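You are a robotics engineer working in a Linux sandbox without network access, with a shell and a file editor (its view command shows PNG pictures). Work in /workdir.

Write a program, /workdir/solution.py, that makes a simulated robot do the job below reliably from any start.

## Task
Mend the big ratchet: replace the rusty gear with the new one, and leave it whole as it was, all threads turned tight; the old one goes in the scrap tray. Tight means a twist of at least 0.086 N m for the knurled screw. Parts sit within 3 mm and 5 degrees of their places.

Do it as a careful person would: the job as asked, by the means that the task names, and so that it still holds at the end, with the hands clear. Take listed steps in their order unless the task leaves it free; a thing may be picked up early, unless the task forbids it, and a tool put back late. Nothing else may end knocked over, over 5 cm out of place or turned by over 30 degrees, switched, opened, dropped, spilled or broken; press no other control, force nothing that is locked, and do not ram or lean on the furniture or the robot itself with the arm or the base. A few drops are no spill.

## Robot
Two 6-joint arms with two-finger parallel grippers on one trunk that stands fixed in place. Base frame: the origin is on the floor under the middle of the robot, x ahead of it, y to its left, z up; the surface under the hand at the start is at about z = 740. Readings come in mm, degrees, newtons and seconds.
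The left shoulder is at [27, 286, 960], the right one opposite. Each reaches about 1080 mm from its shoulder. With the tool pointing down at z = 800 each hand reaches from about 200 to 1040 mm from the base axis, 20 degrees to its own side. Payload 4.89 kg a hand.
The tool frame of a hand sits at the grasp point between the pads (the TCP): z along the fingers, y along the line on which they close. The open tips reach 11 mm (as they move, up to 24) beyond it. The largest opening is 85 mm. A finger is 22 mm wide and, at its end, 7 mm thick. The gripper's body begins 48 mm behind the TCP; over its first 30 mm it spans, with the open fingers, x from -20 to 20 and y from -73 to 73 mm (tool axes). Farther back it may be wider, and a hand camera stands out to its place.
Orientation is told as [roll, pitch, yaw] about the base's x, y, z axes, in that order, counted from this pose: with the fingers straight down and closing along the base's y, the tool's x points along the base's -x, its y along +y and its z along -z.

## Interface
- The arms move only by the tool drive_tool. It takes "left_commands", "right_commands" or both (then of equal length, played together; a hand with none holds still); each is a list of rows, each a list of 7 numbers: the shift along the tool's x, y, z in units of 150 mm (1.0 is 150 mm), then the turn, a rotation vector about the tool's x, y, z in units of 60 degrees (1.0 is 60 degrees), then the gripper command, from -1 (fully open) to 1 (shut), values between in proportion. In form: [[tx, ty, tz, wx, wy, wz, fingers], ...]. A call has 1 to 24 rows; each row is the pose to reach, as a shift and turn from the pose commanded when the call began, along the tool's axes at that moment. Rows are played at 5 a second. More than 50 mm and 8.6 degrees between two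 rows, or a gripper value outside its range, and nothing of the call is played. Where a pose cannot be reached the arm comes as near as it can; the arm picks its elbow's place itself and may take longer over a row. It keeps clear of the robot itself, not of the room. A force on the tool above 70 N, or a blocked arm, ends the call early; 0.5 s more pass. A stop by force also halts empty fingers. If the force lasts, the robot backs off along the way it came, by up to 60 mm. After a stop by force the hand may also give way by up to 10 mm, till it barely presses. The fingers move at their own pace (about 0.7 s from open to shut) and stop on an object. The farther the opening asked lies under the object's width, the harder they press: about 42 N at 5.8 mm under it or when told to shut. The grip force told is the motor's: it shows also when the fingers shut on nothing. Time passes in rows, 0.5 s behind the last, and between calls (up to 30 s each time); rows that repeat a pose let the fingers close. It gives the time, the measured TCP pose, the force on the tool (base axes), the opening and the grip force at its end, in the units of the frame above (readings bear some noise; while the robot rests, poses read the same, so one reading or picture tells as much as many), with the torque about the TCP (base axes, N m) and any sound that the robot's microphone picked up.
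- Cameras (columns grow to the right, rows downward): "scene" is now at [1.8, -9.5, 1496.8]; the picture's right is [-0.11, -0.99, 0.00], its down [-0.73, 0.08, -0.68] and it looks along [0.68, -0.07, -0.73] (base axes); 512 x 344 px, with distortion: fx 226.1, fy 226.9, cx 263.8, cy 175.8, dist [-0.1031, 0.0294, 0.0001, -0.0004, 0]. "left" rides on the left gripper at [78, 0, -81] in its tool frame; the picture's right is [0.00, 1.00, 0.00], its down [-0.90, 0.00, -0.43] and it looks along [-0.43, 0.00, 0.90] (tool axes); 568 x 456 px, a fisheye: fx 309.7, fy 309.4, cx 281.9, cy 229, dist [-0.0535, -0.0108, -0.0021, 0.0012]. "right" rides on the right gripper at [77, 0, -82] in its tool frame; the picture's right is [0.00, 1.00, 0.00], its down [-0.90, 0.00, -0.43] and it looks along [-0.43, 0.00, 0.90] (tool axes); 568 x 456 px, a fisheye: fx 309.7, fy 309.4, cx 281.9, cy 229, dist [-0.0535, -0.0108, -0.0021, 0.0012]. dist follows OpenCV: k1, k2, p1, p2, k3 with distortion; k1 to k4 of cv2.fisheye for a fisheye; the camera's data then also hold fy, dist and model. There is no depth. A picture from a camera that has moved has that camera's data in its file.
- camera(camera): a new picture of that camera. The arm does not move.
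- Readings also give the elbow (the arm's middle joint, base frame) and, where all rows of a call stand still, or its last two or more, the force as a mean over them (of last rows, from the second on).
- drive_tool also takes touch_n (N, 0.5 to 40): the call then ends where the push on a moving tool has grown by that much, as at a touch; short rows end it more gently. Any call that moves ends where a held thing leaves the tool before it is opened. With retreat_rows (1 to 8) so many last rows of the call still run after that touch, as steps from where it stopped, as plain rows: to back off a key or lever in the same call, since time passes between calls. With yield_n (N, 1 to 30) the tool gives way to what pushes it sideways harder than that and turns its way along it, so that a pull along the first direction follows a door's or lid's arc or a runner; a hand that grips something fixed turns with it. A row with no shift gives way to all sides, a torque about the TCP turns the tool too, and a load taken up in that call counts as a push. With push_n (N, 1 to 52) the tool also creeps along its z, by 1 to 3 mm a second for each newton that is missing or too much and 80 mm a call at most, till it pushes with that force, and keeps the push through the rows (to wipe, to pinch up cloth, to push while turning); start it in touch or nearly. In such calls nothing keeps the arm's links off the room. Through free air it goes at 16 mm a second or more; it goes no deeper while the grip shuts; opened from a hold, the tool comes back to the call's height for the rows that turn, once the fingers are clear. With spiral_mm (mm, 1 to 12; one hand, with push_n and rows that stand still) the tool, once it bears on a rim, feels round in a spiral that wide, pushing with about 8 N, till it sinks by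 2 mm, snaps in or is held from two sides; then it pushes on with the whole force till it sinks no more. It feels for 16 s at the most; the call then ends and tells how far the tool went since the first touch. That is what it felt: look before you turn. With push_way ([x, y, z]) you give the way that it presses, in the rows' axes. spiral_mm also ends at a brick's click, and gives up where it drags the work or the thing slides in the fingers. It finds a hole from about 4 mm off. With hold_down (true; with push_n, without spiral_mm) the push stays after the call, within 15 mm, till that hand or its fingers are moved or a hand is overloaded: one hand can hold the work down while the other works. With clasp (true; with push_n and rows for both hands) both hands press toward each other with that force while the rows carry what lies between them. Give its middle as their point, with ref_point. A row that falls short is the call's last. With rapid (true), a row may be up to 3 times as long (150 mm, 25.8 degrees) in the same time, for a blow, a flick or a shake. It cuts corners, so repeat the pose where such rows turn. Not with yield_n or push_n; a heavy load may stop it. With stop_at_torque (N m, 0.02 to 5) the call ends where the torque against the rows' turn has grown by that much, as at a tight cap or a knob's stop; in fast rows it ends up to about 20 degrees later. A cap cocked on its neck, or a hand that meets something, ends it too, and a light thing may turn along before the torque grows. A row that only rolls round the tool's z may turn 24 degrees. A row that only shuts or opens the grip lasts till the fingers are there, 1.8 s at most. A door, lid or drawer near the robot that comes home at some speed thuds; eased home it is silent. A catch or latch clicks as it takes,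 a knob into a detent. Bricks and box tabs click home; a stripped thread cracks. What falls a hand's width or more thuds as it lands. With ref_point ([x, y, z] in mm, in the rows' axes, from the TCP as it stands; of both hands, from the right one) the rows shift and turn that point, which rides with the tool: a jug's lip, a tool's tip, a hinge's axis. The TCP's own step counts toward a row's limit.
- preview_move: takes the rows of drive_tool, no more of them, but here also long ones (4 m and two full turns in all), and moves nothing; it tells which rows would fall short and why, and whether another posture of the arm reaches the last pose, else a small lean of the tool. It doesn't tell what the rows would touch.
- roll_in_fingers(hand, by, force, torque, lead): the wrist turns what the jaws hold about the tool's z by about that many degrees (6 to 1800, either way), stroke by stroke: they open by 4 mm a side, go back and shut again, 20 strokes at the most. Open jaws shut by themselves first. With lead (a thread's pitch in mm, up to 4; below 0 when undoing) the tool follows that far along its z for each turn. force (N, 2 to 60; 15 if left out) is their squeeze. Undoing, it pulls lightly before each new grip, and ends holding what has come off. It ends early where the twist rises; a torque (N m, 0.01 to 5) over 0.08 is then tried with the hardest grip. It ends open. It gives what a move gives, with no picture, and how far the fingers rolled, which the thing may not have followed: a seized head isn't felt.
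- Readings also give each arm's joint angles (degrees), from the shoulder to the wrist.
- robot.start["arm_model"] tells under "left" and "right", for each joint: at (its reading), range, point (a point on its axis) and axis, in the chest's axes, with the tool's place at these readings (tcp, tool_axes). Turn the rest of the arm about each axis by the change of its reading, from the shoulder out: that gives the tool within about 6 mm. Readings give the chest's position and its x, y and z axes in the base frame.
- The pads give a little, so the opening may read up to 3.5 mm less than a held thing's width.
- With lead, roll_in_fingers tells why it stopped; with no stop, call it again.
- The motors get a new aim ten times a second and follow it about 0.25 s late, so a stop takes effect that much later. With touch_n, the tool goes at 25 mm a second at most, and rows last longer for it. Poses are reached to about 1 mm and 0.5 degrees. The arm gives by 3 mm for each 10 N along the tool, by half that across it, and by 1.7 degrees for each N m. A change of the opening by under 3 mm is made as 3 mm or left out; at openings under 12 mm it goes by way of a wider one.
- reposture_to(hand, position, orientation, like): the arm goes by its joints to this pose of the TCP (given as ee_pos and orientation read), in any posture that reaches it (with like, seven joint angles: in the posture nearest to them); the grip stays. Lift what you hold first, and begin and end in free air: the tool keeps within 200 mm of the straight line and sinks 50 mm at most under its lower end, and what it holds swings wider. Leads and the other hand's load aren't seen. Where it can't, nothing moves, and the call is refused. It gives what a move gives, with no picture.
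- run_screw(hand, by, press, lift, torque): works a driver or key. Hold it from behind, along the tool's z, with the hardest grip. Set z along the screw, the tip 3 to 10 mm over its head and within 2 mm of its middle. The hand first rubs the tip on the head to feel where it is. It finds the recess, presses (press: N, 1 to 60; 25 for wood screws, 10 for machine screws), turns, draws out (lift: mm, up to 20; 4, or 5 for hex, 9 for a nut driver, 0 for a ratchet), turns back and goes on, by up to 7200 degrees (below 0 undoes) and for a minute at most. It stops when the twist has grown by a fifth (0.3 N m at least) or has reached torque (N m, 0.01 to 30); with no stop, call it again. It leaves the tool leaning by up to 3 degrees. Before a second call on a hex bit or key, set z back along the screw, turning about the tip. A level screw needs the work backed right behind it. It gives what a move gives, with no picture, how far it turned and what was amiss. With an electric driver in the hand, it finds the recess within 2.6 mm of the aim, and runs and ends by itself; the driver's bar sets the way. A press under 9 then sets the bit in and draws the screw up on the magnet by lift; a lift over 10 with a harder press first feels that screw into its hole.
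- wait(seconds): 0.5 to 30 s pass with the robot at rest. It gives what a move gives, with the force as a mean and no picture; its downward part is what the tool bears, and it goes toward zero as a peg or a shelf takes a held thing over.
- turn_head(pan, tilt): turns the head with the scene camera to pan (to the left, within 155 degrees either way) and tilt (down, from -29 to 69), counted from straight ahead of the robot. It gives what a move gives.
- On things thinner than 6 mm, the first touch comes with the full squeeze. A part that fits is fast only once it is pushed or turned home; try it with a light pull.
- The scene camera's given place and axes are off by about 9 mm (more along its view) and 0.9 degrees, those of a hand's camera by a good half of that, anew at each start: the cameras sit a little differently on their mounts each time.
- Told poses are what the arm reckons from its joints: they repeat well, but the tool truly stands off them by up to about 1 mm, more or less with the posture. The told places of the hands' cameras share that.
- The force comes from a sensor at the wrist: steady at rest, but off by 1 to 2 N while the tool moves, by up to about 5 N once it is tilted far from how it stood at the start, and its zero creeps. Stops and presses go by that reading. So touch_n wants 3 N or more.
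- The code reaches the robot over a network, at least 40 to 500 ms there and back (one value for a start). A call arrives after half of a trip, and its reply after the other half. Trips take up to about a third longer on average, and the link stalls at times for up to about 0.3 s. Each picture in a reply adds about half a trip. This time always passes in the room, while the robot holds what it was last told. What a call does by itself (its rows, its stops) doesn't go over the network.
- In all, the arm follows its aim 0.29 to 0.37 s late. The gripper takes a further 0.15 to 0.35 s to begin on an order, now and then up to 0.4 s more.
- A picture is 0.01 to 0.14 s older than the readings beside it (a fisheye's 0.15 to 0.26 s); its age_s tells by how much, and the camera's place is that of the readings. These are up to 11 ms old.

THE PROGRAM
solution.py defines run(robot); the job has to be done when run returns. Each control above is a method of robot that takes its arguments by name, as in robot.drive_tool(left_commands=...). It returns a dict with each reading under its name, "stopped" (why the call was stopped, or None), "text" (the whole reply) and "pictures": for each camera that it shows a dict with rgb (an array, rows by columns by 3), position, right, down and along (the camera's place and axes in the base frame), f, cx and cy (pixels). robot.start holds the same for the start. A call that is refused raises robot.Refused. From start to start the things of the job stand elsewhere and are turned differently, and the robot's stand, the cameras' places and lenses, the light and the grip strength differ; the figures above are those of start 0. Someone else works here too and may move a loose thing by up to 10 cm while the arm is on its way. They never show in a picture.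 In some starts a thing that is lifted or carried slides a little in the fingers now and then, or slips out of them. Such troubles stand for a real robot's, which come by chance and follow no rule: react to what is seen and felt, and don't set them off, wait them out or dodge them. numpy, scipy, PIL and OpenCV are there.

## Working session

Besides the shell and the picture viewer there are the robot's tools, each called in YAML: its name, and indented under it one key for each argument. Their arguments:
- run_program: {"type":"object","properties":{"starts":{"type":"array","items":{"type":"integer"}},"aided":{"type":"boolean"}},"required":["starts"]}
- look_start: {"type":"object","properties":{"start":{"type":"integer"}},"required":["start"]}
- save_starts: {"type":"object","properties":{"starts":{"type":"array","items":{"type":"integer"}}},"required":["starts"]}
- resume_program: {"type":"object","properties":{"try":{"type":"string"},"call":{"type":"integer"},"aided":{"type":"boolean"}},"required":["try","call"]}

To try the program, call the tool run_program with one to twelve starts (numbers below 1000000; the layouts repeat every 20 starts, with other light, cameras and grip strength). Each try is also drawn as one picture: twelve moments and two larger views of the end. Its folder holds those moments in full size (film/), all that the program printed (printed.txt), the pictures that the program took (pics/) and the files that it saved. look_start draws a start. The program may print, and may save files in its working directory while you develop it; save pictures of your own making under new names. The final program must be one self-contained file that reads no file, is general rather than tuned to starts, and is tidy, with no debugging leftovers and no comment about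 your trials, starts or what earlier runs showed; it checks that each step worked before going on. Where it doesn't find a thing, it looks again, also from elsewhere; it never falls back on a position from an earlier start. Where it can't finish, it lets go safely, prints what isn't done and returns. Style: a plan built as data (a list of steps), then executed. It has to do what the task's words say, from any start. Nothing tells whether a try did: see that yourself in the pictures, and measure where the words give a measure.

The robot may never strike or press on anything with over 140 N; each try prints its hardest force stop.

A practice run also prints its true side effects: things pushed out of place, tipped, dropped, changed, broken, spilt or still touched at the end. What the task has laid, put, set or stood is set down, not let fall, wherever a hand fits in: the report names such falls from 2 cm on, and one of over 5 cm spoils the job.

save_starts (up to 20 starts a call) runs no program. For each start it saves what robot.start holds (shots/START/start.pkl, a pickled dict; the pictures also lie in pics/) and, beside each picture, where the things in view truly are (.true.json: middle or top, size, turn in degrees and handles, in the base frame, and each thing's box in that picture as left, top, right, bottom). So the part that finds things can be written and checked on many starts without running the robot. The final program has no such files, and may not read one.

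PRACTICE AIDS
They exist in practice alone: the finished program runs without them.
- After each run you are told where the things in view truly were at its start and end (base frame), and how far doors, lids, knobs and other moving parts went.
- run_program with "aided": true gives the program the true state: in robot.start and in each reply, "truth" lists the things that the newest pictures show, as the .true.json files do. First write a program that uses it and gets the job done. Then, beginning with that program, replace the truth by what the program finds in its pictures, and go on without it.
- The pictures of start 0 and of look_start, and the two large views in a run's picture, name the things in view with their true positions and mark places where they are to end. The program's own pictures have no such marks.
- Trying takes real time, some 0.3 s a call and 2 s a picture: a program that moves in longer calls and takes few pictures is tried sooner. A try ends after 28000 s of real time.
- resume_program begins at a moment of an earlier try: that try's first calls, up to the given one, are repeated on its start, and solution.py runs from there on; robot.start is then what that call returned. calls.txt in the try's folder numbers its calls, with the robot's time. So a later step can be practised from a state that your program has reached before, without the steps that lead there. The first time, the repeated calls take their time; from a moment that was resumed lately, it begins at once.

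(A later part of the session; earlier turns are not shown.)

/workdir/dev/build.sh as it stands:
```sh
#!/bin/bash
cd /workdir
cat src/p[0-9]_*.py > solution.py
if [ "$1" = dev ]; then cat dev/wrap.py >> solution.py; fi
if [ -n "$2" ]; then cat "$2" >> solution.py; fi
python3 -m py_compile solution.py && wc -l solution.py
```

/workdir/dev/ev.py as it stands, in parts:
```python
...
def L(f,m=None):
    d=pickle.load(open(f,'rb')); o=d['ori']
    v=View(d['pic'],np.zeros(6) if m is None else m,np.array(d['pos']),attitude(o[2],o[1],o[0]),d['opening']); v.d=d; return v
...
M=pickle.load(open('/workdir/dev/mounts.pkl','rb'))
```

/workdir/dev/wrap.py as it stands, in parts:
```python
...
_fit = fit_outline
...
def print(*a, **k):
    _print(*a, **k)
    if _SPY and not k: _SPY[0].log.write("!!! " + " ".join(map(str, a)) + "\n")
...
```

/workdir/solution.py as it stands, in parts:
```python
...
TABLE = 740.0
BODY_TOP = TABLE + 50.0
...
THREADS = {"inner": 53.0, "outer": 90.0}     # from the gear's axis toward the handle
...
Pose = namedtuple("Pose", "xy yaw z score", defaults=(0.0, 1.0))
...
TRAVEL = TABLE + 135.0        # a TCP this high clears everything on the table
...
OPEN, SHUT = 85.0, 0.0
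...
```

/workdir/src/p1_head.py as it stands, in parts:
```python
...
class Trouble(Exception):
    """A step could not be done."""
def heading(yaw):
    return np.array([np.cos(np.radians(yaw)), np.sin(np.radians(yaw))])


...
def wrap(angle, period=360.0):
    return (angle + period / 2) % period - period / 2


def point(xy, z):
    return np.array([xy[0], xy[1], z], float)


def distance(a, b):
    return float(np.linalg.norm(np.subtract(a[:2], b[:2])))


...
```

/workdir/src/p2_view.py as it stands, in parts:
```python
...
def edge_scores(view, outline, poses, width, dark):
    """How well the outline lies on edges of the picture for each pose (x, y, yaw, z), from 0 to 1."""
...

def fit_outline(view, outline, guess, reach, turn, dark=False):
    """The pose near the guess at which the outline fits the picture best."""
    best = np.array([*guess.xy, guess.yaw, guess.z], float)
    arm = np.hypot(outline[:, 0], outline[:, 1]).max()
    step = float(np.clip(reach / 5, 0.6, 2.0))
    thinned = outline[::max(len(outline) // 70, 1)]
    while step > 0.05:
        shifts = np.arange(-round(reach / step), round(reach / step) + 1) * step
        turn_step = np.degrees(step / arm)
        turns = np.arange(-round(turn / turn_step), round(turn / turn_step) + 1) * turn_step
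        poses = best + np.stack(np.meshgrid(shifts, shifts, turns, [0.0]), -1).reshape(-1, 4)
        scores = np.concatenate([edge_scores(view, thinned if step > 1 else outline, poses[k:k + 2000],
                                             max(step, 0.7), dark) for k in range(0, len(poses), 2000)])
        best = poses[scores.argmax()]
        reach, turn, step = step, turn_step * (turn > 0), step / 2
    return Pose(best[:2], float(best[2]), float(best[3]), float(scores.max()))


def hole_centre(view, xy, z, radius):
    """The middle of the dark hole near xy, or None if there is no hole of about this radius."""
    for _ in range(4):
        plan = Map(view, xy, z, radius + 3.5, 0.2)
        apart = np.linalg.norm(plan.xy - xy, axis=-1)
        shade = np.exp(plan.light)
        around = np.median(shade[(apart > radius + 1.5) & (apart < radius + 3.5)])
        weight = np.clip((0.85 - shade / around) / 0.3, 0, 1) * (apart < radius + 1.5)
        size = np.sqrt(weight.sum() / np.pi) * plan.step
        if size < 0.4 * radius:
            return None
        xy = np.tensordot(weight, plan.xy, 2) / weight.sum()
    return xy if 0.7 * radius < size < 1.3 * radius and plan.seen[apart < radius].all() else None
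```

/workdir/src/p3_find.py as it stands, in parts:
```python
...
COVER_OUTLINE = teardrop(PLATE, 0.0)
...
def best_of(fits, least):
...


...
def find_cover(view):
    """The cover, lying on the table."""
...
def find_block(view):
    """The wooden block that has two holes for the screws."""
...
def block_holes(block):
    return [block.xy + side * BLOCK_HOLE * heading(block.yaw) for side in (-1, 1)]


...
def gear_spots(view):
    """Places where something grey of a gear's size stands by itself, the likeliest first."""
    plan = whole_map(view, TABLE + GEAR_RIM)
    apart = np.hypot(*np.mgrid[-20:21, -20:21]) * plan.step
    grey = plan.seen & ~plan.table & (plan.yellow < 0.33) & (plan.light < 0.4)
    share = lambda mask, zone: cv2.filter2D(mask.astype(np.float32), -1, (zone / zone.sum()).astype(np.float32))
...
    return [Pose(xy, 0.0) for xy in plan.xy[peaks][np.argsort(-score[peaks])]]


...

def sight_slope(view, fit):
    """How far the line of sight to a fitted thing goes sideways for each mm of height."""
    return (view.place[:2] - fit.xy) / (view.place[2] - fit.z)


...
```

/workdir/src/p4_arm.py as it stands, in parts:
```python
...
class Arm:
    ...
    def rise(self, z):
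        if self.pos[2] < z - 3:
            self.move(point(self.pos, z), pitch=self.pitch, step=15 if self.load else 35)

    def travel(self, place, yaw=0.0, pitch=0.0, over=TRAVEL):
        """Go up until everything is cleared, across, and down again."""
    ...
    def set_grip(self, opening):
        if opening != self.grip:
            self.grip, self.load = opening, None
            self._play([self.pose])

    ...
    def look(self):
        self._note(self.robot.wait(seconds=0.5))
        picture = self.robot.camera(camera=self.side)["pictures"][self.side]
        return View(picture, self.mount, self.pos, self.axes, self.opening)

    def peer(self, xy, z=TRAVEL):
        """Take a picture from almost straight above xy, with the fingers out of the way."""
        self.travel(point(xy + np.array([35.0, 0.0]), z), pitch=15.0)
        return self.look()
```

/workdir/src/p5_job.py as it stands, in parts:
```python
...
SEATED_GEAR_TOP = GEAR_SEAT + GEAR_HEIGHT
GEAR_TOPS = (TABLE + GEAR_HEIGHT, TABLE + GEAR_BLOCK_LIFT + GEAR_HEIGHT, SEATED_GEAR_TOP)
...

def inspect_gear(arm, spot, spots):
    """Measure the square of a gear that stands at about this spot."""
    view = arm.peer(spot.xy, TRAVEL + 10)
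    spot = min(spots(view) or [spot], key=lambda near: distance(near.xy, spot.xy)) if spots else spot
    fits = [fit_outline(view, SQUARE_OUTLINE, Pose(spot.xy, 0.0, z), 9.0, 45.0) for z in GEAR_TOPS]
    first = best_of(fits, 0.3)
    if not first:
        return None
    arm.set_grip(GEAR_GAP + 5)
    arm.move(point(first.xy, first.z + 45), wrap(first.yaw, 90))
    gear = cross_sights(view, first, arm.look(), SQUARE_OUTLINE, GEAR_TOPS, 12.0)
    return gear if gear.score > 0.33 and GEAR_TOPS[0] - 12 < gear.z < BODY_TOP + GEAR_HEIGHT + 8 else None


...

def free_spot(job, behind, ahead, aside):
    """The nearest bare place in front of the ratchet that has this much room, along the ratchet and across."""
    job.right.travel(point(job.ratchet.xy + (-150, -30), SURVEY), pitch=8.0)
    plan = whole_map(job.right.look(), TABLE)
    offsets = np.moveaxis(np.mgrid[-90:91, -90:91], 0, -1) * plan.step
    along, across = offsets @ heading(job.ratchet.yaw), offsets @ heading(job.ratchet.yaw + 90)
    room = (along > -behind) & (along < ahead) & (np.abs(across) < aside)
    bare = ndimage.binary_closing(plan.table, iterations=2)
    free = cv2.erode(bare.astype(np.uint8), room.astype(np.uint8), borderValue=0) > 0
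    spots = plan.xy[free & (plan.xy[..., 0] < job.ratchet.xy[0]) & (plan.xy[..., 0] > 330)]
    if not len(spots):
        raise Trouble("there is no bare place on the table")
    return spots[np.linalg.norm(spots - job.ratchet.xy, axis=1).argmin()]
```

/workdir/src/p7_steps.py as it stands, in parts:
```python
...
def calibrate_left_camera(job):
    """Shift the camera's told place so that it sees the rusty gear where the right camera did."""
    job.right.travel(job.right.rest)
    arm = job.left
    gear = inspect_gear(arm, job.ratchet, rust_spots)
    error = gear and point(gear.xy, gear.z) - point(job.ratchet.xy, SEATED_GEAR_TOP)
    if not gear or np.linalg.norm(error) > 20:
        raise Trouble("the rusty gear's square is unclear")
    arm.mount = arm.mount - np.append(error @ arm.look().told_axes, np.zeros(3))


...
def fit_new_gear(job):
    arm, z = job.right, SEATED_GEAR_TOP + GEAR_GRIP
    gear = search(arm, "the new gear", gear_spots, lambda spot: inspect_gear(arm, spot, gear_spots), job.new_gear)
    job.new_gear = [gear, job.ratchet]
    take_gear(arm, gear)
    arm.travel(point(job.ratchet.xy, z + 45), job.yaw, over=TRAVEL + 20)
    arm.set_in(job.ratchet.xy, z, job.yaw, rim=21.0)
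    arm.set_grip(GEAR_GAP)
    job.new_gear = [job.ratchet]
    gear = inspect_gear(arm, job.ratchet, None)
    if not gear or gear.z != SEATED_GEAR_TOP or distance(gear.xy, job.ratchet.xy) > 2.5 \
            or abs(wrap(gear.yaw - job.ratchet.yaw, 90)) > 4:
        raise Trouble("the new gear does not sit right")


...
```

View /workdir/pics/m.png

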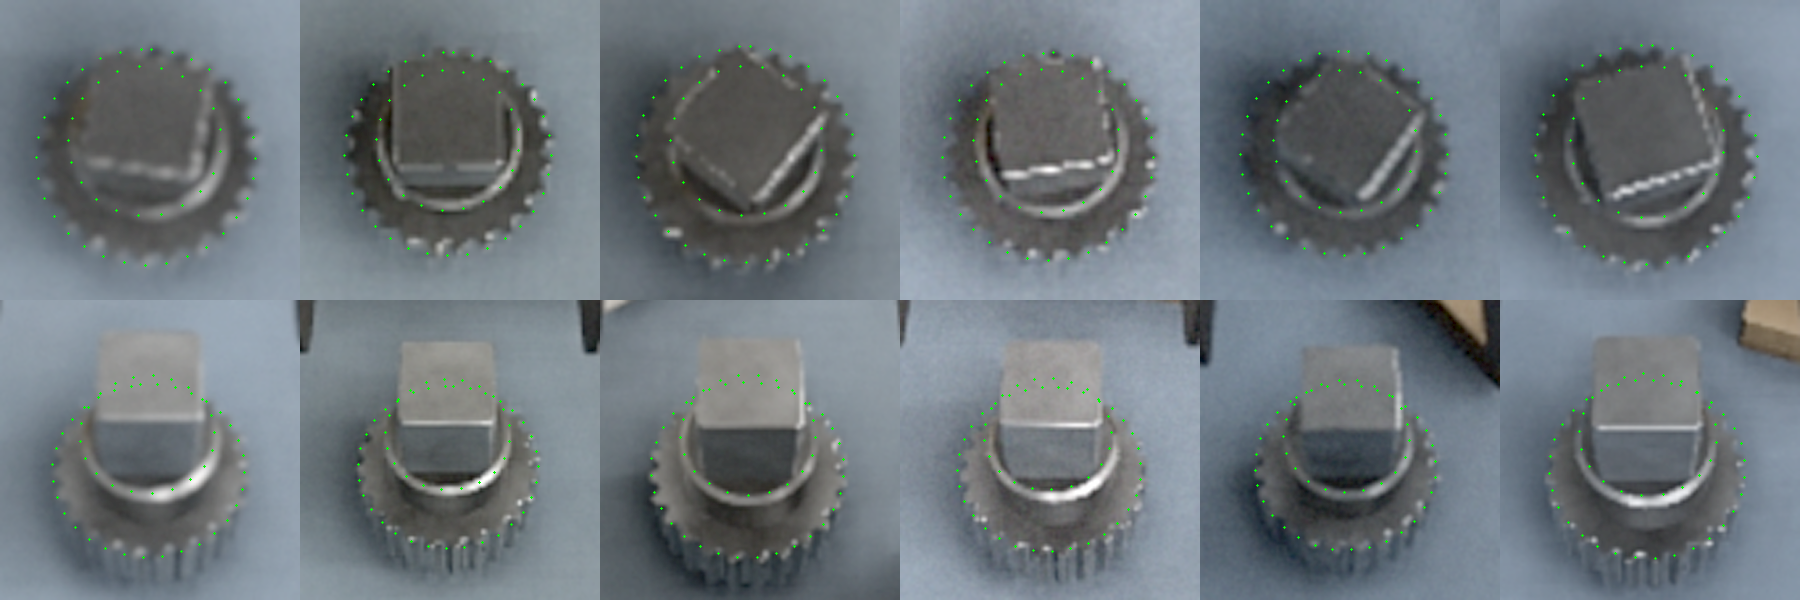

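```bash
cd /workdir; python3 - <<'E'
import re
s=open('/workdir/src/p2_view.py').read()
a=s.index("def fit_outline("); b=s.index("def hole_centre")
s=s[:a]+'''def fit_outline(views, outline, guess, reach, turn, rise=0.0, dark=False):
    """The pose, within these bounds of the guess, at which the outline fits the pictures best."""
    best = np.array([*guess.xy, guess.yaw, guess.z], float)
    lever = np.radians(np.hypot(outline[:, 0], outline[:, 1]).max())
    bounds, step = np.array([reach, reach, turn * lever, rise]), float(np.clip(reach / 5, 0.6, 2.0))
    while step > 0.05:
        steps = step * np.array([1.0, 1.0, 1.0, 1.5])
        grid = np.meshgrid(*(np.arange(-n, n + 1) for n in np.round(bounds / steps)))
        poses = best + np.stack(grid, -1).reshape(-1, 4) * steps / (1, 1, lever, 1)
        points = outline[::max(len(outline) // 38, 1)] if len(poses) > 2000 else outline
        scores = np.concatenate([np.mean([edge_scores(view, points, poses[k:k + 2000], max(step, 0.7), dark)
                                          for view in views], axis=0) for k in range(0, len(poses), 2000)])
        best, bounds, step = poses[scores.argmax()], steps * (bounds > 0), step / 2
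    return Pose(best[:2], float(best[2]), float(best[3]), float(scores.max()))


def fit_in_space(views, outline, guess, reach, turn, rise, levels, dark=False):
    """Fit the height too; if it comes out near one of the levels at which the thing can rest, take that."""
    fit = fit_outline(views, outline, guess, reach, turn, rise, dark)
    for level in levels:
        if abs(level - fit.z) < 3.5:
            return fit_outline(views, outline, fit._replace(z=level), 2.4, 2.0, dark=dark)
    return fit


'''+s[b:]
open('/workdir/src/p2_view.py','w').write(s)
s=open('/workdir/src/p3_find.py').read()
s=s[:s.index("\n\ndef sight_slope")]
s=s.replace("fit_outline(view,","fit_outline([view],")
s=s.replace("return [Pose(xy, 0.0) for xy in plan.xy[peaks]","return [Pose(xy, 0.0) for xy in plan.xy[peaks]")
open('/workdir/src/p3_find.py','w').write(s)
s=open('/workdir/src/p5_job.py').read()
a=s.index("def inspect_gear("); b=s.index("def free_spot")
s=s[:a]+'''def inspect_gear(arm, spot, spots=None):
    """Measure, from two sides, the square of a gear that stands at about this spot."""
    arm.rise(TRAVEL)
    arm.set_grip(OPEN)
    xy, views = spot.xy, []
    if spots:
        nearby = [near.xy for near in spots(arm.peer(xy, TRAVEL + 10)) if distance(near.xy, xy) < 120]
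        xy = min(nearby, key=lambda near: distance(near, xy), default=xy)
    for yaw in (-30.0, 30.0):
        arm.travel(point(xy, TRAVEL - 15), yaw, over=TRAVEL - 15)
        views.append(arm.look())
    return best_of([fit_in_space(views, SQUARE_OUTLINE, Pose(xy, 0.0, SEATED_GEAR_TOP), 10, 45, 30, GEAR_TOPS)], 0.35)


def inspect_cover(arm, spot):
    """Measure the cover, which lies at about this spot, on the table or on the ratchet."""
    arm.rise(TRAVEL)
    arm.set_grip(OPEN)
    views = [arm.peer(spot.xy + THREADS["inner"] * heading(spot.yaw))]
    cover = best_of([find_cover(views[0]), fit_outline(views, COVER_OUTLINE, spot, 10, 20, dark=True)], 0.33)
    if not cover:
        return None
    middle = cover.xy + THREADS["inner"] * heading(cover.yaw)
    arm.travel(point(middle, cover.z + 70), wrap(cover.yaw + 90, 180), over=TRAVEL - 15)
    views.append(arm.look())
    return best_of([fit_in_space(views, COVER_OUTLINE, cover, 5, 2, 15, (TABLE, BODY_TOP), dark=True)], 0.33)


'''+s[b:]
open('/workdir/src/p5_job.py','w').write(s)
s=open('/workdir/src/p7_steps.py').read()
s=s.replace("inspect_gear(arm, job.ratchet, None)","inspect_gear(arm, job.ratchet)")
s=s.replace('''    gear = inspect_gear(arm, job.ratchet, rust_spots)
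    error = gear and point(gear.xy, gear.z) - point(job.ratchet.xy, SEATED_GEAR_TOP)
    if not gear or np.linalg.norm(error) > 20:
        raise Trouble("the rusty gear's square is unclear")
    arm.mount = arm.mount - np.append(error @ arm.look().told_axes, np.zeros(3))''','''    arm.travel(point(job.ratchet.xy, TRAVEL - 15), 0.0)
    views = [arm.look(), arm.peer(job.ratchet.xy)]
    gear = fit_outline(views, SQUARE_OUTLINE, job.ratchet._replace(z=SEATED_GEAR_TOP), 12, 5, 12)
    if gear.score < 0.3:
        raise Trouble("the rusty gear's square is unclear")
    error = point(gear.xy, gear.z) - point(job.ratchet.xy, SEATED_GEAR_TOP)
    arm.mount = arm.mount - np.append(error @ views[0].told_axes, np.zeros(3))''')
open('/workdir/src/p7_steps.py','w').write(s)
s=open('/workdir/dev/wrap.py').read()
s=s.replace("def fit_outline(view, outline, guess, reach, turn, dark=False):\n    p = _fit(view, outline, guess, reach, turn, dark)","def fit_outline(view, outline, *a, **k):\n    p = _fit(view, outline, *a, **k)")
open('/workdir/dev/wrap.py','w').write(s)
E
cd dev; cat > t14.py <<'E'
from ev import *
for d in sorted(glob.glob('../runs/012_start*')):
    m=M[d[-2:]]; v=L(f'{d}/new0.pkl',m); w=L(f'{d}/newnear.pkl',m); g=v.d['known']['new gear']; t=time.time()
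    r=fit_in_space([v,w],SQUARE_OUTLINE,Pose(gear_spots(v)[0].xy,0.,826),10,45,30,()); t=time.time()-t
    v=L(f'{d}/rat0.pkl',m); w=L(f'{d}/rat1.pkl',m); G=np.array(v.d['known']['rusty gear']['centre'][:2])
    r2=fit_in_space([v,w],COVER_OUTLINE,Pose(G+[2,2],-89,790),5,2,15,(),True); r3=fit_in_space([v,w],COVER_OUTLINE,Pose(G+[2,2],-89,790),5,2,15,(790,),True)
    r4=fit_outline([v,w],SQUARE_OUTLINE,Pose(G+[3,3],-90,830),12,5,12)
    c=L(f'{d}/cal4.pkl',m); b=find_block(c)
    print(d[-2:],'gear',np.array([*(r.xy-g['centre'][:2]),r.z-803,wrap(r.yaw-g['yaw'],90),r.score]),round(t,1),'cov',round(r2.z-790,1),np.array([*(r3.xy-G),r3.yaw+90,r3.score]),'rusty',np.array([*(r4.xy-G),r4.z-826,r4.score]),'empty',[round(fit_outline([c],HEAD_OUTLINE,Pose(h,0,774),3,0).score,2) for h in block_holes(b)])
E
python3 t14.py; cd ..; dev/build.sh dev
```

```text
20 gear [-0.13 -0.88  1.16 -0.47  0.44] 0.8 cov -0.8 [ 0.21 -0.22 -0.13  0.5 ] rusty [-0.19 -0.69  0.53  0.44] empty [0.17, 0.18]
21 gear [-0.51 -0.23  0.41  1.52  0.51] 0.8 cov -0.5 [-0.15  0.44 -0.05  0.52] rusty [-1.12 -0.88  1.84  0.46] empty [0.18, 0.18]
22 gear [-0.83  0.    0.59 -0.25  0.51] 0.8 cov -0.4 [-0.76  0.31  0.21  0.55] rusty [-1.    0.06 -0.03  0.51] empty [0.18, 0.18]
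23 gear [ 2.66 -0.03 -3.72  0.18  0.47] 0.8 cov -0.7 [ 1.04 -0.45 -0.34  0.56] rusty [ 0.88 -0.94 -0.12  0.5 ] empty [0.19, 0.19]
25 gear [-0.08 -0.24 -0.06 -0.07  0.51] 0.8 cov -0.8 [ 0.09 -0.5   0.4   0.55] rusty [-0.62 -1.81  0.91  0.48] empty [0.2, 0.2]
26 gear [ 0.4  -0.96 -1.66 -1.05  0.5 ] 0.8 cov -0.1 [ 0.25  0.19 -0.31  0.56] rusty [-0.25 -0.44  1.09  0.47] empty [0.18, 0.18]
27 gear [ 2.02 -0.85 -4.   -1.6   0.48] 0.8 cov -0.8 [ 0.53 -0.89 -0.38  0.57] rusty [ 0.12 -1.62  1.09  0.46] empty [0.2, 0.22]
28 gear [-0.3  -0.65  0.97  0.14  0.46] 0.8 cov -0.8 [-0.04 -0.65  0.28  0.53] rusty [-0.44 -1.19  0.06  0.46] empty [0.18, 0.19]
29 gear [ 0.    0.06  0.22 -0.28  0.5 ] 0.8 cov -0.6 [ 1.18 -0.1  -0.39  0.56] rusty [ 0.62 -0.69  0.72  0.47] empty [0.19, 0.18]
30 gear [-2.25  0.08  2.66 -1.45  0.49] 0.8 cov -0.8 [-0.27 -0.04  0.    0.53] rusty [-0.88 -0.69  0.62  0.46] empty [0.17, 0.18]
31 gear [ 1.07 -0.2  -0.81 -0.12  0.51] 0.8 cov -0.1 [-0.81  0.5   0.59  0.59] rusty [-1.44 -0.12  1.    0.55] empty [0.2, 0.2]
32 gear [ 0.19 -0.58  0.59 -0.12  0.49] 0.8 cov 0.0 [ 0.25 -0.12  0.21  0.51] rusty [-0.56 -1.06  1.56  0.48] empty [0.19, 0.19]
981 solution.py
```

```bash
cd /workdir && ls && ls src dev runs && wc -l src/*.py && cat src/p1_head.py src/p2_view.py
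```

```text
__pycache__
dev
pics
runs
shots
solution.py
src
start0
dev:
build.sh
carry.py
e1.py
e10.py
e2.py
e3.py
e4.py
e5.py
e6.py
e7.py
e8.py
e9.py
ev.py
lg.py
lib0.py
m4.npy
mont.py
mounts.pkl
show.py
t1.py
t10.py
t11.py
t12.py
t13.py
t14.py
t2.py
t3.py
t4.py
t5.py
t6.py
t7.py
t8.py
t9.py
vis0.py
wrap.py
x1.py

runs:
002_start1
003_start4
004_start4
005_start4
006_start4
007_start4
008_start4
009_start4
010_start4
011_start4
012_start20
012_start21
012_start22
012_start23
012_start25
012_start26
012_start27
012_start28
012_start29
012_start30
012_start31
012_start32
013_start4
014_start4
015_start4
016_start4
017_start23
017_start25
017_start30

src:
p1_head.py
p2_view.py
p3_find.py
p4_arm.py
p5_job.py
p6_rescue.py
p7_steps.py
   64 src/p1_head.py
  180 src/p2_view.py
   90 src/p3_find.py
  142 src/p4_arm.py
  116 src/p5_job.py
    4 src/p6_rescue.py
  318 src/p7_steps.py
  914 total
"""Mend the big ratchet: exchange its rusty gear for the new one and close it again.

Lengths are in mm and angles in degrees, in the robot's base frame. The job is the
list PLAN at the end of this file; every step looks, acts and checks its own result.
"""
import contextlib
from collections import namedtuple

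import cv2
import numpy as np
from scipy import ndimage, optimize
from scipy.spatial.transform import Rotation

# The parts' dimensions. Heights of fixed things count from the table.
TABLE = 740.0
BODY_TOP = TABLE + 50.0
GEAR_SEAT = TABLE + 23.0
THREADS = {"inner": 53.0, "outer": 90.0}     # from the gear's axis toward the handle
PLATE, BOSS, BOSS_WIDTH = 5.0, 14.0, 38.6    # the cover: plate's top, collar's top and width
HEAD, SHANK, HEAD_WIDTH = 14.0, 11.0, 16.7   # a knurled screw
PITCH, THREAD_DEPTH = 1.0, 5.5
GEAR_HEIGHT, GEAR_RIM, SQUARE = 63.0, 26.5, 19.0
BLOCK_TOP, BLOCK_HOLE = TABLE + 20.0, 22.0   # the screw block; its holes lie this far from its middle
GEAR_BLOCK_LIFT = 8.0                        # a gear in the gear block stands this much higher
TRAY_FLOOR, TRAY_RIM = TABLE + 4.0, TABLE + 32.0

UP = np.array([0.0, 0.0, 1.0])
FINGERS_DOWN = np.diag([-1.0, 1.0, -1.0])
CAMERA_IN_TOOL = np.array([77.5, 0.0, -81.5])

Pose = namedtuple("Pose", "xy yaw z score", defaults=(0.0, 1.0))


class Trouble(Exception):
    """A step could not be done."""


def heading(yaw):
    return np.array([np.cos(np.radians(yaw)), np.sin(np.radians(yaw))])


def bearing(vector):
    return float(np.degrees(np.arctan2(vector[1], vector[0])))


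def wrap(angle, period=360.0):
    return (angle + period / 2) % period - period / 2


def point(xy, z):
    return np.array([xy[0], xy[1], z], float)


def distance(a, b):
    return float(np.linalg.norm(np.subtract(a[:2], b[:2])))


def attitude(yaw=0.0, pitch=0.0, roll=0.0):
    return Rotation.from_euler("xyz", [roll, pitch, yaw], degrees=True).as_matrix() @ FINGERS_DOWN


def tip_reach(opening):
    """How far the finger tips stand beyond the TCP at this opening."""
    return float(np.interp(opening, [0, 17, 30, 45, 60, 85], [23.4, 23.6, 23.0, 21.1, 18.3, 10.4]))


# ---------------------------------------------------------------------------- pictures

class View:
    """A hand camera's picture, with the geometry to relate its pixels to the room."""

    def __init__(self, picture, mount, tcp, axes, opening):
        self.rgb = picture["rgb"]
        left, _, right = np.linalg.svd(np.array([picture[k] for k in ("right", "down", "along")], float).T)
        self.told_axes, self.told_place = left @ right, np.array(picture["position"], float)
        self.focal = np.array([picture["f"], picture["fy"]], float)
        self.centre = np.array([picture["cx"], picture["cy"]], float)
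        self.lens = np.array(picture["dist"], float)
        self.tcp, self.tool_axes, self.opening = tcp, axes, opening
        self.set_mount(mount)
        self.smooth = cv2.GaussianBlur(self.rgb.astype(np.float32), (0, 0), 0.7)
        self.clear = self._clear_of_hand()
        blueness = self.smooth[..., 2] - self.smooth[..., 0]
        self.table_colour = np.median(self.smooth[blueness >= np.percentile(blueness[self.clear], 65)], axis=0)

    def set_mount(self, mount):
        """Correct the told camera pose by a shift and a turn along the camera's own axes."""
        self.place = self.told_place + self.told_axes @ mount[:3]
        self.axes = self.told_axes @ Rotation.from_rotvec(mount[3:], degrees=True).as_matrix()
        return self

    def project(self, points):
        q = (np.asarray(points, float) - self.place) @ self.axes
        radius = np.maximum(np.hypot(q[..., 0], q[..., 1]), 1e-9)
        angle = np.minimum(np.arctan2(radius, q[..., 2]), 1.45)
        bent = angle * np.polyval([*self.lens[::-1], 1.0], angle ** 2)
        return q[..., :2] * (bent / radius)[..., None] * self.focal + self.centre

    def on_level(self, pixel, z):
        """The point at height z that shows at this pixel."""
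        m = (np.asarray(pixel, float) - self.centre) / self.focal
        angle = bent = max(np.linalg.norm(m), 1e-9)
        for _ in range(15):
            angle = bent / np.polyval([*self.lens[::-1], 1.0], angle ** 2)
        ray = self.axes @ np.append(m * np.sin(angle) / bent, np.cos(angle))
        return (self.place + ray * (z - self.place[2]) / ray[2])[:2]

    def _clear_of_hand(self):
        rows, cols = np.indices(self.rgb.shape[:2])
        off_axis = np.hypot((cols - self.centre[0]) / self.focal[0], (rows - self.centre[1]) / self.focal[1])
        clear = (off_axis < 0.86).astype(np.uint8)
        half, tip = self.opening / 2, tip_reach(self.opening)
        boxes = [(13, half - 1.5, half + 15, -20, tip + 2), (21, half - 1.5, half + 32, -45, tip - 36),
                 (21, half + 10, 75, -70, tip - 45), (38, 0, 45, -110, -52)]
        for wide, y0, y1, z0, z1 in boxes:
            for side in (-1, 1):
                corners = np.array([(x, side * y, z) for x in (-wide, wide)
                                    for y in np.linspace(y0, y1, 3) for z in np.linspace(z0, z1, 3)])
                pixels = self.project(self.tcp + corners @ self.tool_axes.T)
                cv2.fillConvexPoly(clear, cv2.convexHull(pixels.round().astype(np.int32)), 0)
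        return clear.astype(bool)

    def sample(self, points):
        """The colours at these points of the room, and whether each point is in clear view."""
        pixels = self.project(points).astype(np.float32)
        shape = pixels.shape[:-1]
        at = pixels.reshape(-1, 2).T[::-1]
        colours = [ndimage.map_coordinates(self.smooth[..., c], at, order=1, mode="nearest") for c in range(3)]
        seen = ndimage.map_coordinates(self.clear, at, order=0, mode="constant")
        return np.stack(colours, -1).reshape(*shape, 3), seen.reshape(shape)

    def tones(self, points):
        """Lightness, redness and yellowness (log ratios to the table's colour) at these points."""
        colours, seen = self.sample(points)
        q = np.log((colours + 4) / (self.table_colour + 4))
        return q.mean(-1), q[..., 0] - q[..., 1], q[..., 1] - q[..., 2], seen


class Map:
    """A square piece of a picture, redrawn as a plan at one height and sorted by material."""

    def __init__(self, view, centre, z, half, step):
        line = np.arange(-half, half + step / 2, step)
        self.xy = np.stack(np.meshgrid(centre[0] + line, centre[1] + line, indexing="ij"), -1)
        self.step = step
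        light, red, yellow, self.seen = view.tones(np.dstack([self.xy, np.full(self.xy.shape[:2], z)]))
        self.light, self.red, self.yellow = light, red, yellow
        self.rust = self.seen & (red > 0.7) & (yellow < 1.4 * red) & (light > -1.75)
        self.tray = self.seen & (yellow > 1.35) & (red < 0.75)
        self.warm = self.seen & (red > 0.23) & (yellow > 0.29) & (yellow < 1.3) & ~self.rust     # wood or brass
        self.black = self.seen & (light < -1.45) & (yellow < 0.5)
        self.table = self.seen & (red + yellow < 0.14) & (light > -1.3) & (light < 0.38)

    def blobs(self, mask, least, most, clean=3.0):
        """The mask's patches with an area within bounds, largest first, each as its points."""
        kernel = cv2.getStructuringElement(cv2.MORPH_ELLIPSE, (int(clean / self.step) | 1,) * 2)
        labels, count = ndimage.label(cv2.morphologyEx(mask.astype(np.uint8), cv2.MORPH_OPEN, kernel))
        areas = np.bincount(labels.ravel()) * self.step ** 2
        return [self.xy[labels == k] for k in np.argsort(-areas) if k and least <= areas[k] <= most]


# An outline is an array of edge points in a thing's own frame: x, y, the edge's normal,
# its height, and its height where the camera sees the wall below it instead.

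def circle(x, radius, z, foot=None, start=0.0, end=360.0):
    count = max(int(np.radians(end - start) * radius / 2.0), 12)
    angles = np.radians(start + (np.arange(count) + 0.5) * (end - start) / count)
    return np.array([(x + radius * np.cos(a), radius * np.sin(a), np.cos(a), np.sin(a), z,
                      z if foot is None else foot) for a in angles])


def rectangle(length, width, z, spacing=2.0):
    rows = []
    for side in (-1, 1):
        rows += [(x, side * width / 2, 0, side, z, z) for x in np.linspace(-1, 1, int(length / spacing)) * (length / 2 - 2)]
        rows += [(side * length / 2, y, side, 0, z, z) for y in np.linspace(-1, 1, int(width / spacing)) * (width / 2 - 2)]
    return np.array(rows)


def teardrop(z, foot):
    big, small, span = 30.0, 14.0, THREADS["outer"]
    angle = np.degrees(np.arccos((big - small) / span))
    parts = [circle(0, big, z, foot, angle, 360 - angle), circle(span, small, z, foot, -angle, angle)]
    for normal in (heading(angle), heading(-angle)):
        ends = big * normal, np.array([span, 0]) + small * normal
        parts.append([(*xy, *normal, z, foot) for xy in np.linspace(*ends, 40)])
    return np.vstack(parts)


def edge_scores(view, outline, poses, width, dark):
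    """How well the outline lies on edges of the picture for each pose (x, y, yaw, z), from 0 to 1."""
    turn = np.exp(1j * np.radians(poses[:, 2:3]))
    places = (outline[:, 0] + 1j * outline[:, 1]) * turn + poses[:, :1] + 1j * poses[:, 1:2]
    normals = (outline[:, 2] + 1j * outline[:, 3]) * turn
    facing = ((complex(*view.place[:2]) - places) * normals.conj()).real > 0
    heights = np.where(facing, outline[:, 5], outline[:, 4]) + poses[:, 3:]
    (outer, seen), (inner, also) = (view.sample(np.stack([p.real, p.imag, heights], -1))
                                    for p in (places + width * normals, places - width * normals))
    step = (outer - inner) / view.table_colour
    if dark:
        strength = np.maximum(step.mean(-1), 0) * (inner.mean(-1) < 0.45 * view.table_colour.mean())
    else:
        strength = np.sqrt((step ** 2).mean(-1) + 4 * step.var(-1))
    return (strength / (strength + 0.2) * seen * also).mean(-1)


def fit_outline(views, outline, guess, reach, turn, rise=0.0, dark=False):
    """The pose, within these bounds of the guess, at which the outline fits the pictures best."""
    best = np.array([*guess.xy, guess.yaw, guess.z], float)
    lever = np.radians(np.hypot(outline[:, 0], outline[:, 1]).max())
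    bounds, step = np.array([reach, reach, turn * lever, rise]), float(np.clip(reach / 5, 0.6, 2.0))
    while step > 0.05:
        steps = step * np.array([1.0, 1.0, 1.0, 1.5])
        grid = np.meshgrid(*(np.arange(-n, n + 1) for n in np.round(bounds / steps)))
        poses = best + np.stack(grid, -1).reshape(-1, 4) * steps / (1, 1, lever, 1)
        points = outline[::max(len(outline) // 38, 1)] if len(poses) > 2000 else outline
        scores = np.concatenate([np.mean([edge_scores(view, points, poses[k:k + 2000], max(step, 0.7), dark)
                                          for view in views], axis=0) for k in range(0, len(poses), 2000)])
        best, bounds, step = poses[scores.argmax()], steps * (bounds > 0), step / 2
    return Pose(best[:2], float(best[2]), float(best[3]), float(scores.max()))


def fit_in_space(views, outline, guess, reach, turn, rise, levels, dark=False):
    """Fit the height too; if it comes out near one of the levels at which the thing can rest, take that."""
    fit = fit_outline(views, outline, guess, reach, turn, rise, dark)
    for level in levels:
        if abs(level - fit.z) < 3.5:
            return fit_outline(views, outline, fit._replace(z=level), 2.4, 2.0, dark=dark)
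    return fit


def hole_centre(view, xy, z, radius):
    """The middle of the dark hole near xy, or None if there is no hole of about this radius."""
    for _ in range(4):
        plan = Map(view, xy, z, radius + 3.5, 0.2)
        apart = np.linalg.norm(plan.xy - xy, axis=-1)
        shade = np.exp(plan.light)
        around = np.median(shade[(apart > radius + 1.5) & (apart < radius + 3.5)])
        weight = np.clip((0.85 - shade / around) / 0.3, 0, 1) * (apart < radius + 1.5)
        size = np.sqrt(weight.sum() / np.pi) * plan.step
        if size < 0.4 * radius:
            return None
        xy = np.tensordot(weight, plan.xy, 2) / weight.sum()
    return xy if 0.7 * radius < size < 1.3 * radius and plan.seen[apart < radius].all() else None
```

```bash
cd /workdir && cat src/p3_find.py src/p4_arm.py
```

```text
# ---------------------------------------------------------------------------- finding things

CHAMFER = 0.8
COVER_OUTLINE = teardrop(PLATE, 0.0)
BLOCK_OUTLINE = rectangle(84.0, 40.0, 0.0)
SQUARE_OUTLINE = rectangle(SQUARE, SQUARE, -CHAMFER, 1.0)
HEAD_OUTLINE = circle(0.0, HEAD_WIDTH / 2, -CHAMFER)


def whole_map(view, z):
    return Map(view, view.on_level(view.centre, z), z, 1.2 * (view.place[2] - z), 2.0)


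def extent(patch):
    """A patch's middle, the bearing of its long side, its length and its width."""
    middle, (length, width), yaw = cv2.minAreaRect(patch.astype(np.float32))
    return np.array(middle), yaw + 90 * (width > length), max(length, width), min(length, width)


def best_of(fits, least):
    return max((fit for fit in fits if fit and fit.score >= least), key=lambda fit: fit.score, default=None)


def rust_spots(view):
    plan = whole_map(view, BODY_TOP + 15)
    return [Pose(patch.mean(0), 0.0) for patch in plan.blobs(plan.rust, 200, 4000)]


def find_ratchet(view):
    """The closed ratchet: the rusty square with the black cover round it."""
    fits = []
    for spot in rust_spots(view):
        tail = Map(view, spot.xy, BODY_TOP + PLATE, 90, 2.0)
        if tail.black.any():
            guess = Pose(spot.xy, bearing(tail.xy[tail.black].mean(0) - spot.xy), BODY_TOP)
            fits.append(fit_outline([view], COVER_OUTLINE, guess, 18, 22, dark=True))
    return best_of(fits, 0.22)


def find_cover(view):
    """The cover, lying on the table."""
    plan, fits = whole_map(view, TABLE + PLATE), []
    for patch in plan.blobs(ndimage.binary_fill_holes(plan.black), 4000, 9500, clean=9):
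        middle, yaw, _, _ = extent(patch)
        yaw += 180 * ((patch.mean(0) - middle) @ heading(yaw) > 0)
        fits.append(fit_outline([view], COVER_OUTLINE, Pose(middle - 37 * heading(yaw), yaw, TABLE), 12, 14, dark=True))
    return best_of(fits, 0.42)


def find_block(view):
    """The wooden block that has two holes for the screws."""
    plan, fits = whole_map(view, BLOCK_TOP), []
    for patch in plan.blobs(ndimage.binary_fill_holes(plan.warm), 2300, 6500, clean=7):
        middle, yaw, length, width = extent(patch)
        if 68 < length < 120 and 30 < width < 0.7 * length:
            fits.append(fit_outline([view], BLOCK_OUTLINE, Pose(middle, wrap(yaw + 90, 180) - 90, BLOCK_TOP), 10, 8))
    return best_of(fits, 0.28)


def block_holes(block):
    return [block.xy + side * BLOCK_HOLE * heading(block.yaw) for side in (-1, 1)]


def find_tray(view):
    """The yellow tray, if all of it is in view."""
    plan = whole_map(view, TRAY_RIM)
    for patch in plan.blobs(ndimage.binary_fill_holes(plan.tray), 9000, 26000):
        middle, yaw, length, width = extent(patch)
        if 125 < length < 175 and 108 < width < 155:
            return Pose(middle, yaw, TRAY_FLOOR)
    return None


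def gear_spots(view):
    """Places where something grey of a gear's size stands by itself, the likeliest first."""
    plan = whole_map(view, TABLE + GEAR_RIM)
    apart = np.hypot(*np.mgrid[-20:21, -20:21]) * plan.step
    grey = plan.seen & ~plan.table & (plan.yellow < 0.33) & (plan.light < 0.4)
    share = lambda mask, zone: cv2.filter2D(mask.astype(np.float32), -1, (zone / zone.sum()).astype(np.float32))
    score = share(grey, apart < 19) ** 2 * share(plan.table | plan.warm, (apart > 27) & (apart < 38))
    peaks = (score == ndimage.maximum_filter(score, 21)) & (score > 0.6)
    return [Pose(xy, 0.0) for xy in plan.xy[peaks][np.argsort(-score[peaks])]]


def find_head(view, xy, z):
    """A screw's head near xy whose top is at about this height."""
    head = best_of([fit_outline([view], HEAD_OUTLINE, Pose(xy, 0.0, z), 3.0, 0.0)], 0.33)
    return head if head and Map(view, head.xy, z, 4, 1.0).warm.mean() > 0.6 else None


# ---------------------------------------------------------------------------- moving an arm

TRAVEL = TABLE + 135.0        # a TCP this high clears everything on the table
SURVEY = TABLE + 260.0
OPEN, SHUT = 85.0, 0.0
TOUCH = 5.0


class Slipped(Trouble):
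    """The thing in the fingers has left them."""


class OutOfReach(Trouble):
    """The arm does not get to where it was sent."""


class Arm:
    """One arm. Each move is reckoned from the measured pose, so that errors never add up."""

    def __init__(self, robot, side, rest):
        self.robot, self.side, self.rest = robot, side, np.array(rest)
        self.mount = np.zeros(6)
        self.grip, self.load, self.taken_at = OPEN, None, None
        self._note(robot.start)

    def _note(self, reply):
        read = lambda name: reply[f"{self.side}_{name}"]
        self.pos = np.array(read("ee_pos"), float)
        self.roll, self.pitch, self.yaw = read("orientation")
        self.axes = attitude(self.yaw, self.pitch, self.roll)
        self.twist, self.opening, self.stopped = read("ft_torque")[2], read("opening"), reply["stopped"]

    def _play(self, poses, **options):
        """Play poses (x, y, z, yaw, pitch, roll); tell whether a stop asked for in the options came."""
        rows, last = [], np.zeros(3)
        for pose in poses:
            turn = Rotation.from_matrix(self.axes.T @ attitude(*pose[3:])).as_rotvec(degrees=True)
            if np.linalg.norm(turn - last) > 180:
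                turn *= 1 - 360 / np.linalg.norm(turn)
            last = turn
            rows.append([*map(float, self.axes.T @ (pose[:3] - self.pos) / 150), *map(float, turn / 60),
                         1 - 2 * self.grip / OPEN])
        try:
            self._note(self.robot.drive_tool(**{f"{self.side}_commands": rows}, **options))
        except self.robot.Refused as refusal:
            raise Trouble(f"a move was refused: {refusal}") from refusal
        if self.load and self.opening < self.load - 6:
            self.load = None
            raise Slipped("it slipped out of the fingers")
        if self.stopped and not options:
            raise Trouble(self.stopped)
        return bool(self.stopped)

    @property
    def pose(self):
        return np.array([*self.pos, self.yaw, self.pitch, self.roll])

    def move(self, place=None, yaw=None, pitch=0.0, step=40.0, **options):
        """Go in a straight line, by `step` a row; place and yaw stay unless they are given."""
        goal = np.array([*(self.pos if place is None else place), self.yaw if yaw is None else yaw, pitch, 0.0])
        while True:
            # The arm takes whole millimetres along the tool's axes, and half degrees.
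            way = goal - self.pose
            way = np.array([*self.axes @ np.round(self.axes.T @ way[:3]), *np.round(way[3:] * 2) / 2])
            length = np.linalg.norm(way[:3])
            turn_a_row = 23.7 if np.hypot(way[4], way[5]) < 1.5 and length < 12 else 8.0
            count = int(np.ceil(max(length / step, np.linalg.norm(way[3:]) / turn_a_row)))
            if count and self._play([self.pose + way * k / count for k in range(1, min(count, 24) + 1)], **options):
                return True
            if count <= 24:
                return False

    def rise(self, z):
        if self.pos[2] < z - 3:
            self.move(point(self.pos, z), pitch=self.pitch, step=15 if self.load else 35)

    def travel(self, place, yaw=0.0, pitch=0.0, over=TRAVEL):
        """Go up until everything is cleared, across, and down again."""
        step = 25 if self.load else 45
        if distance(self.pos, place) > 12:
            self.rise(over)
            if place[2] < over - 3:
                self.move(point(place, over), yaw, pitch, step)
        self.move(place, yaw, pitch, step)
        if np.linalg.norm(self.pos - place) > 8:
            raise OutOfReach(f"the {self.side} arm does not reach {np.round(place)}")

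        if opening != self.grip:
            self.grip, self.load = opening, None
            self._play([self.pose])

    def take(self, width):
        """Shut the fingers, and make sure that something of this width is between them."""
        self.set_grip(SHUT)
        if not width - 3.5 < self.opening < width + 2.5:
            self._play([self.pose] * 3)
        if not width - 3.5 < self.opening < width + 2.5:
            raise Trouble(f"the fingers closed to {self.opening} mm where {width} mm were due")
        self.load, self.taken_at = width, self.pose

    def reach_down(self, xy, z, yaw, early=3.0):
        """Bring the open fingers down round a thing; they may touch down only so much early."""
        self.move(point(xy, min(self.pos[2], z + 25)), yaw)
        if self.move(point(xy, z), yaw, step=5.0, touch_n=TOUCH + 3):
            if self.pos[2] > z + early:
                raise Trouble("the fingers met something on their way down")
            z = self.pos[2] + 1
        self.move(point(xy, z), yaw)

    def set_in(self, xy, z, yaw, rim=0.0):
        """Lower the load by touch to its seat, due at z; if it meets the seat's rim, feel for the way in."""
        touched = (self.move(point(xy, z + rim + 6), yaw, step=4.0, touch_n=TOUCH)
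                   or self.move(point(xy, z + rim + 3), yaw, step=2.0, touch_n=TOUCH)
                   or self.move(point(self.pos, z - 8), step=2.0, touch_n=TOUCH))
        if not touched:
            raise Trouble("nothing was met where the seat should be")
        if rim and self.pos[2] > z + 2:
            self._play([self.pose] * 3, push_n=6.0, spiral_mm=3.0)

    def let_go(self):
        """Put back whatever is still held, and lift the open hand clear."""
        if self.load and np.linalg.norm(self.pos - self.taken_at[:3]) > 8:
            x, y, z, yaw, _, _ = self.taken_at
            with contextlib.suppress(Trouble):
                self.travel(point((x, y), z + 40), yaw, over=TRAVEL + 20)
                self.set_in((x, y), z, yaw, rim=21.0)
        if self.grip == SHUT:
            self.set_grip(min(self.opening + 12, OPEN))
        self.rise(TRAVEL)

    def look(self):
        self._note(self.robot.wait(seconds=0.5))
        picture = self.robot.camera(camera=self.side)["pictures"][self.side]
        return View(picture, self.mount, self.pos, self.axes, self.opening)

    def peer(self, xy, z=TRAVEL):
        """Take a picture from almost straight above xy, with the fingers out of the way."""
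        self.travel(point(xy + np.array([35.0, 0.0]), z), pitch=15.0)
        return self.look()
```

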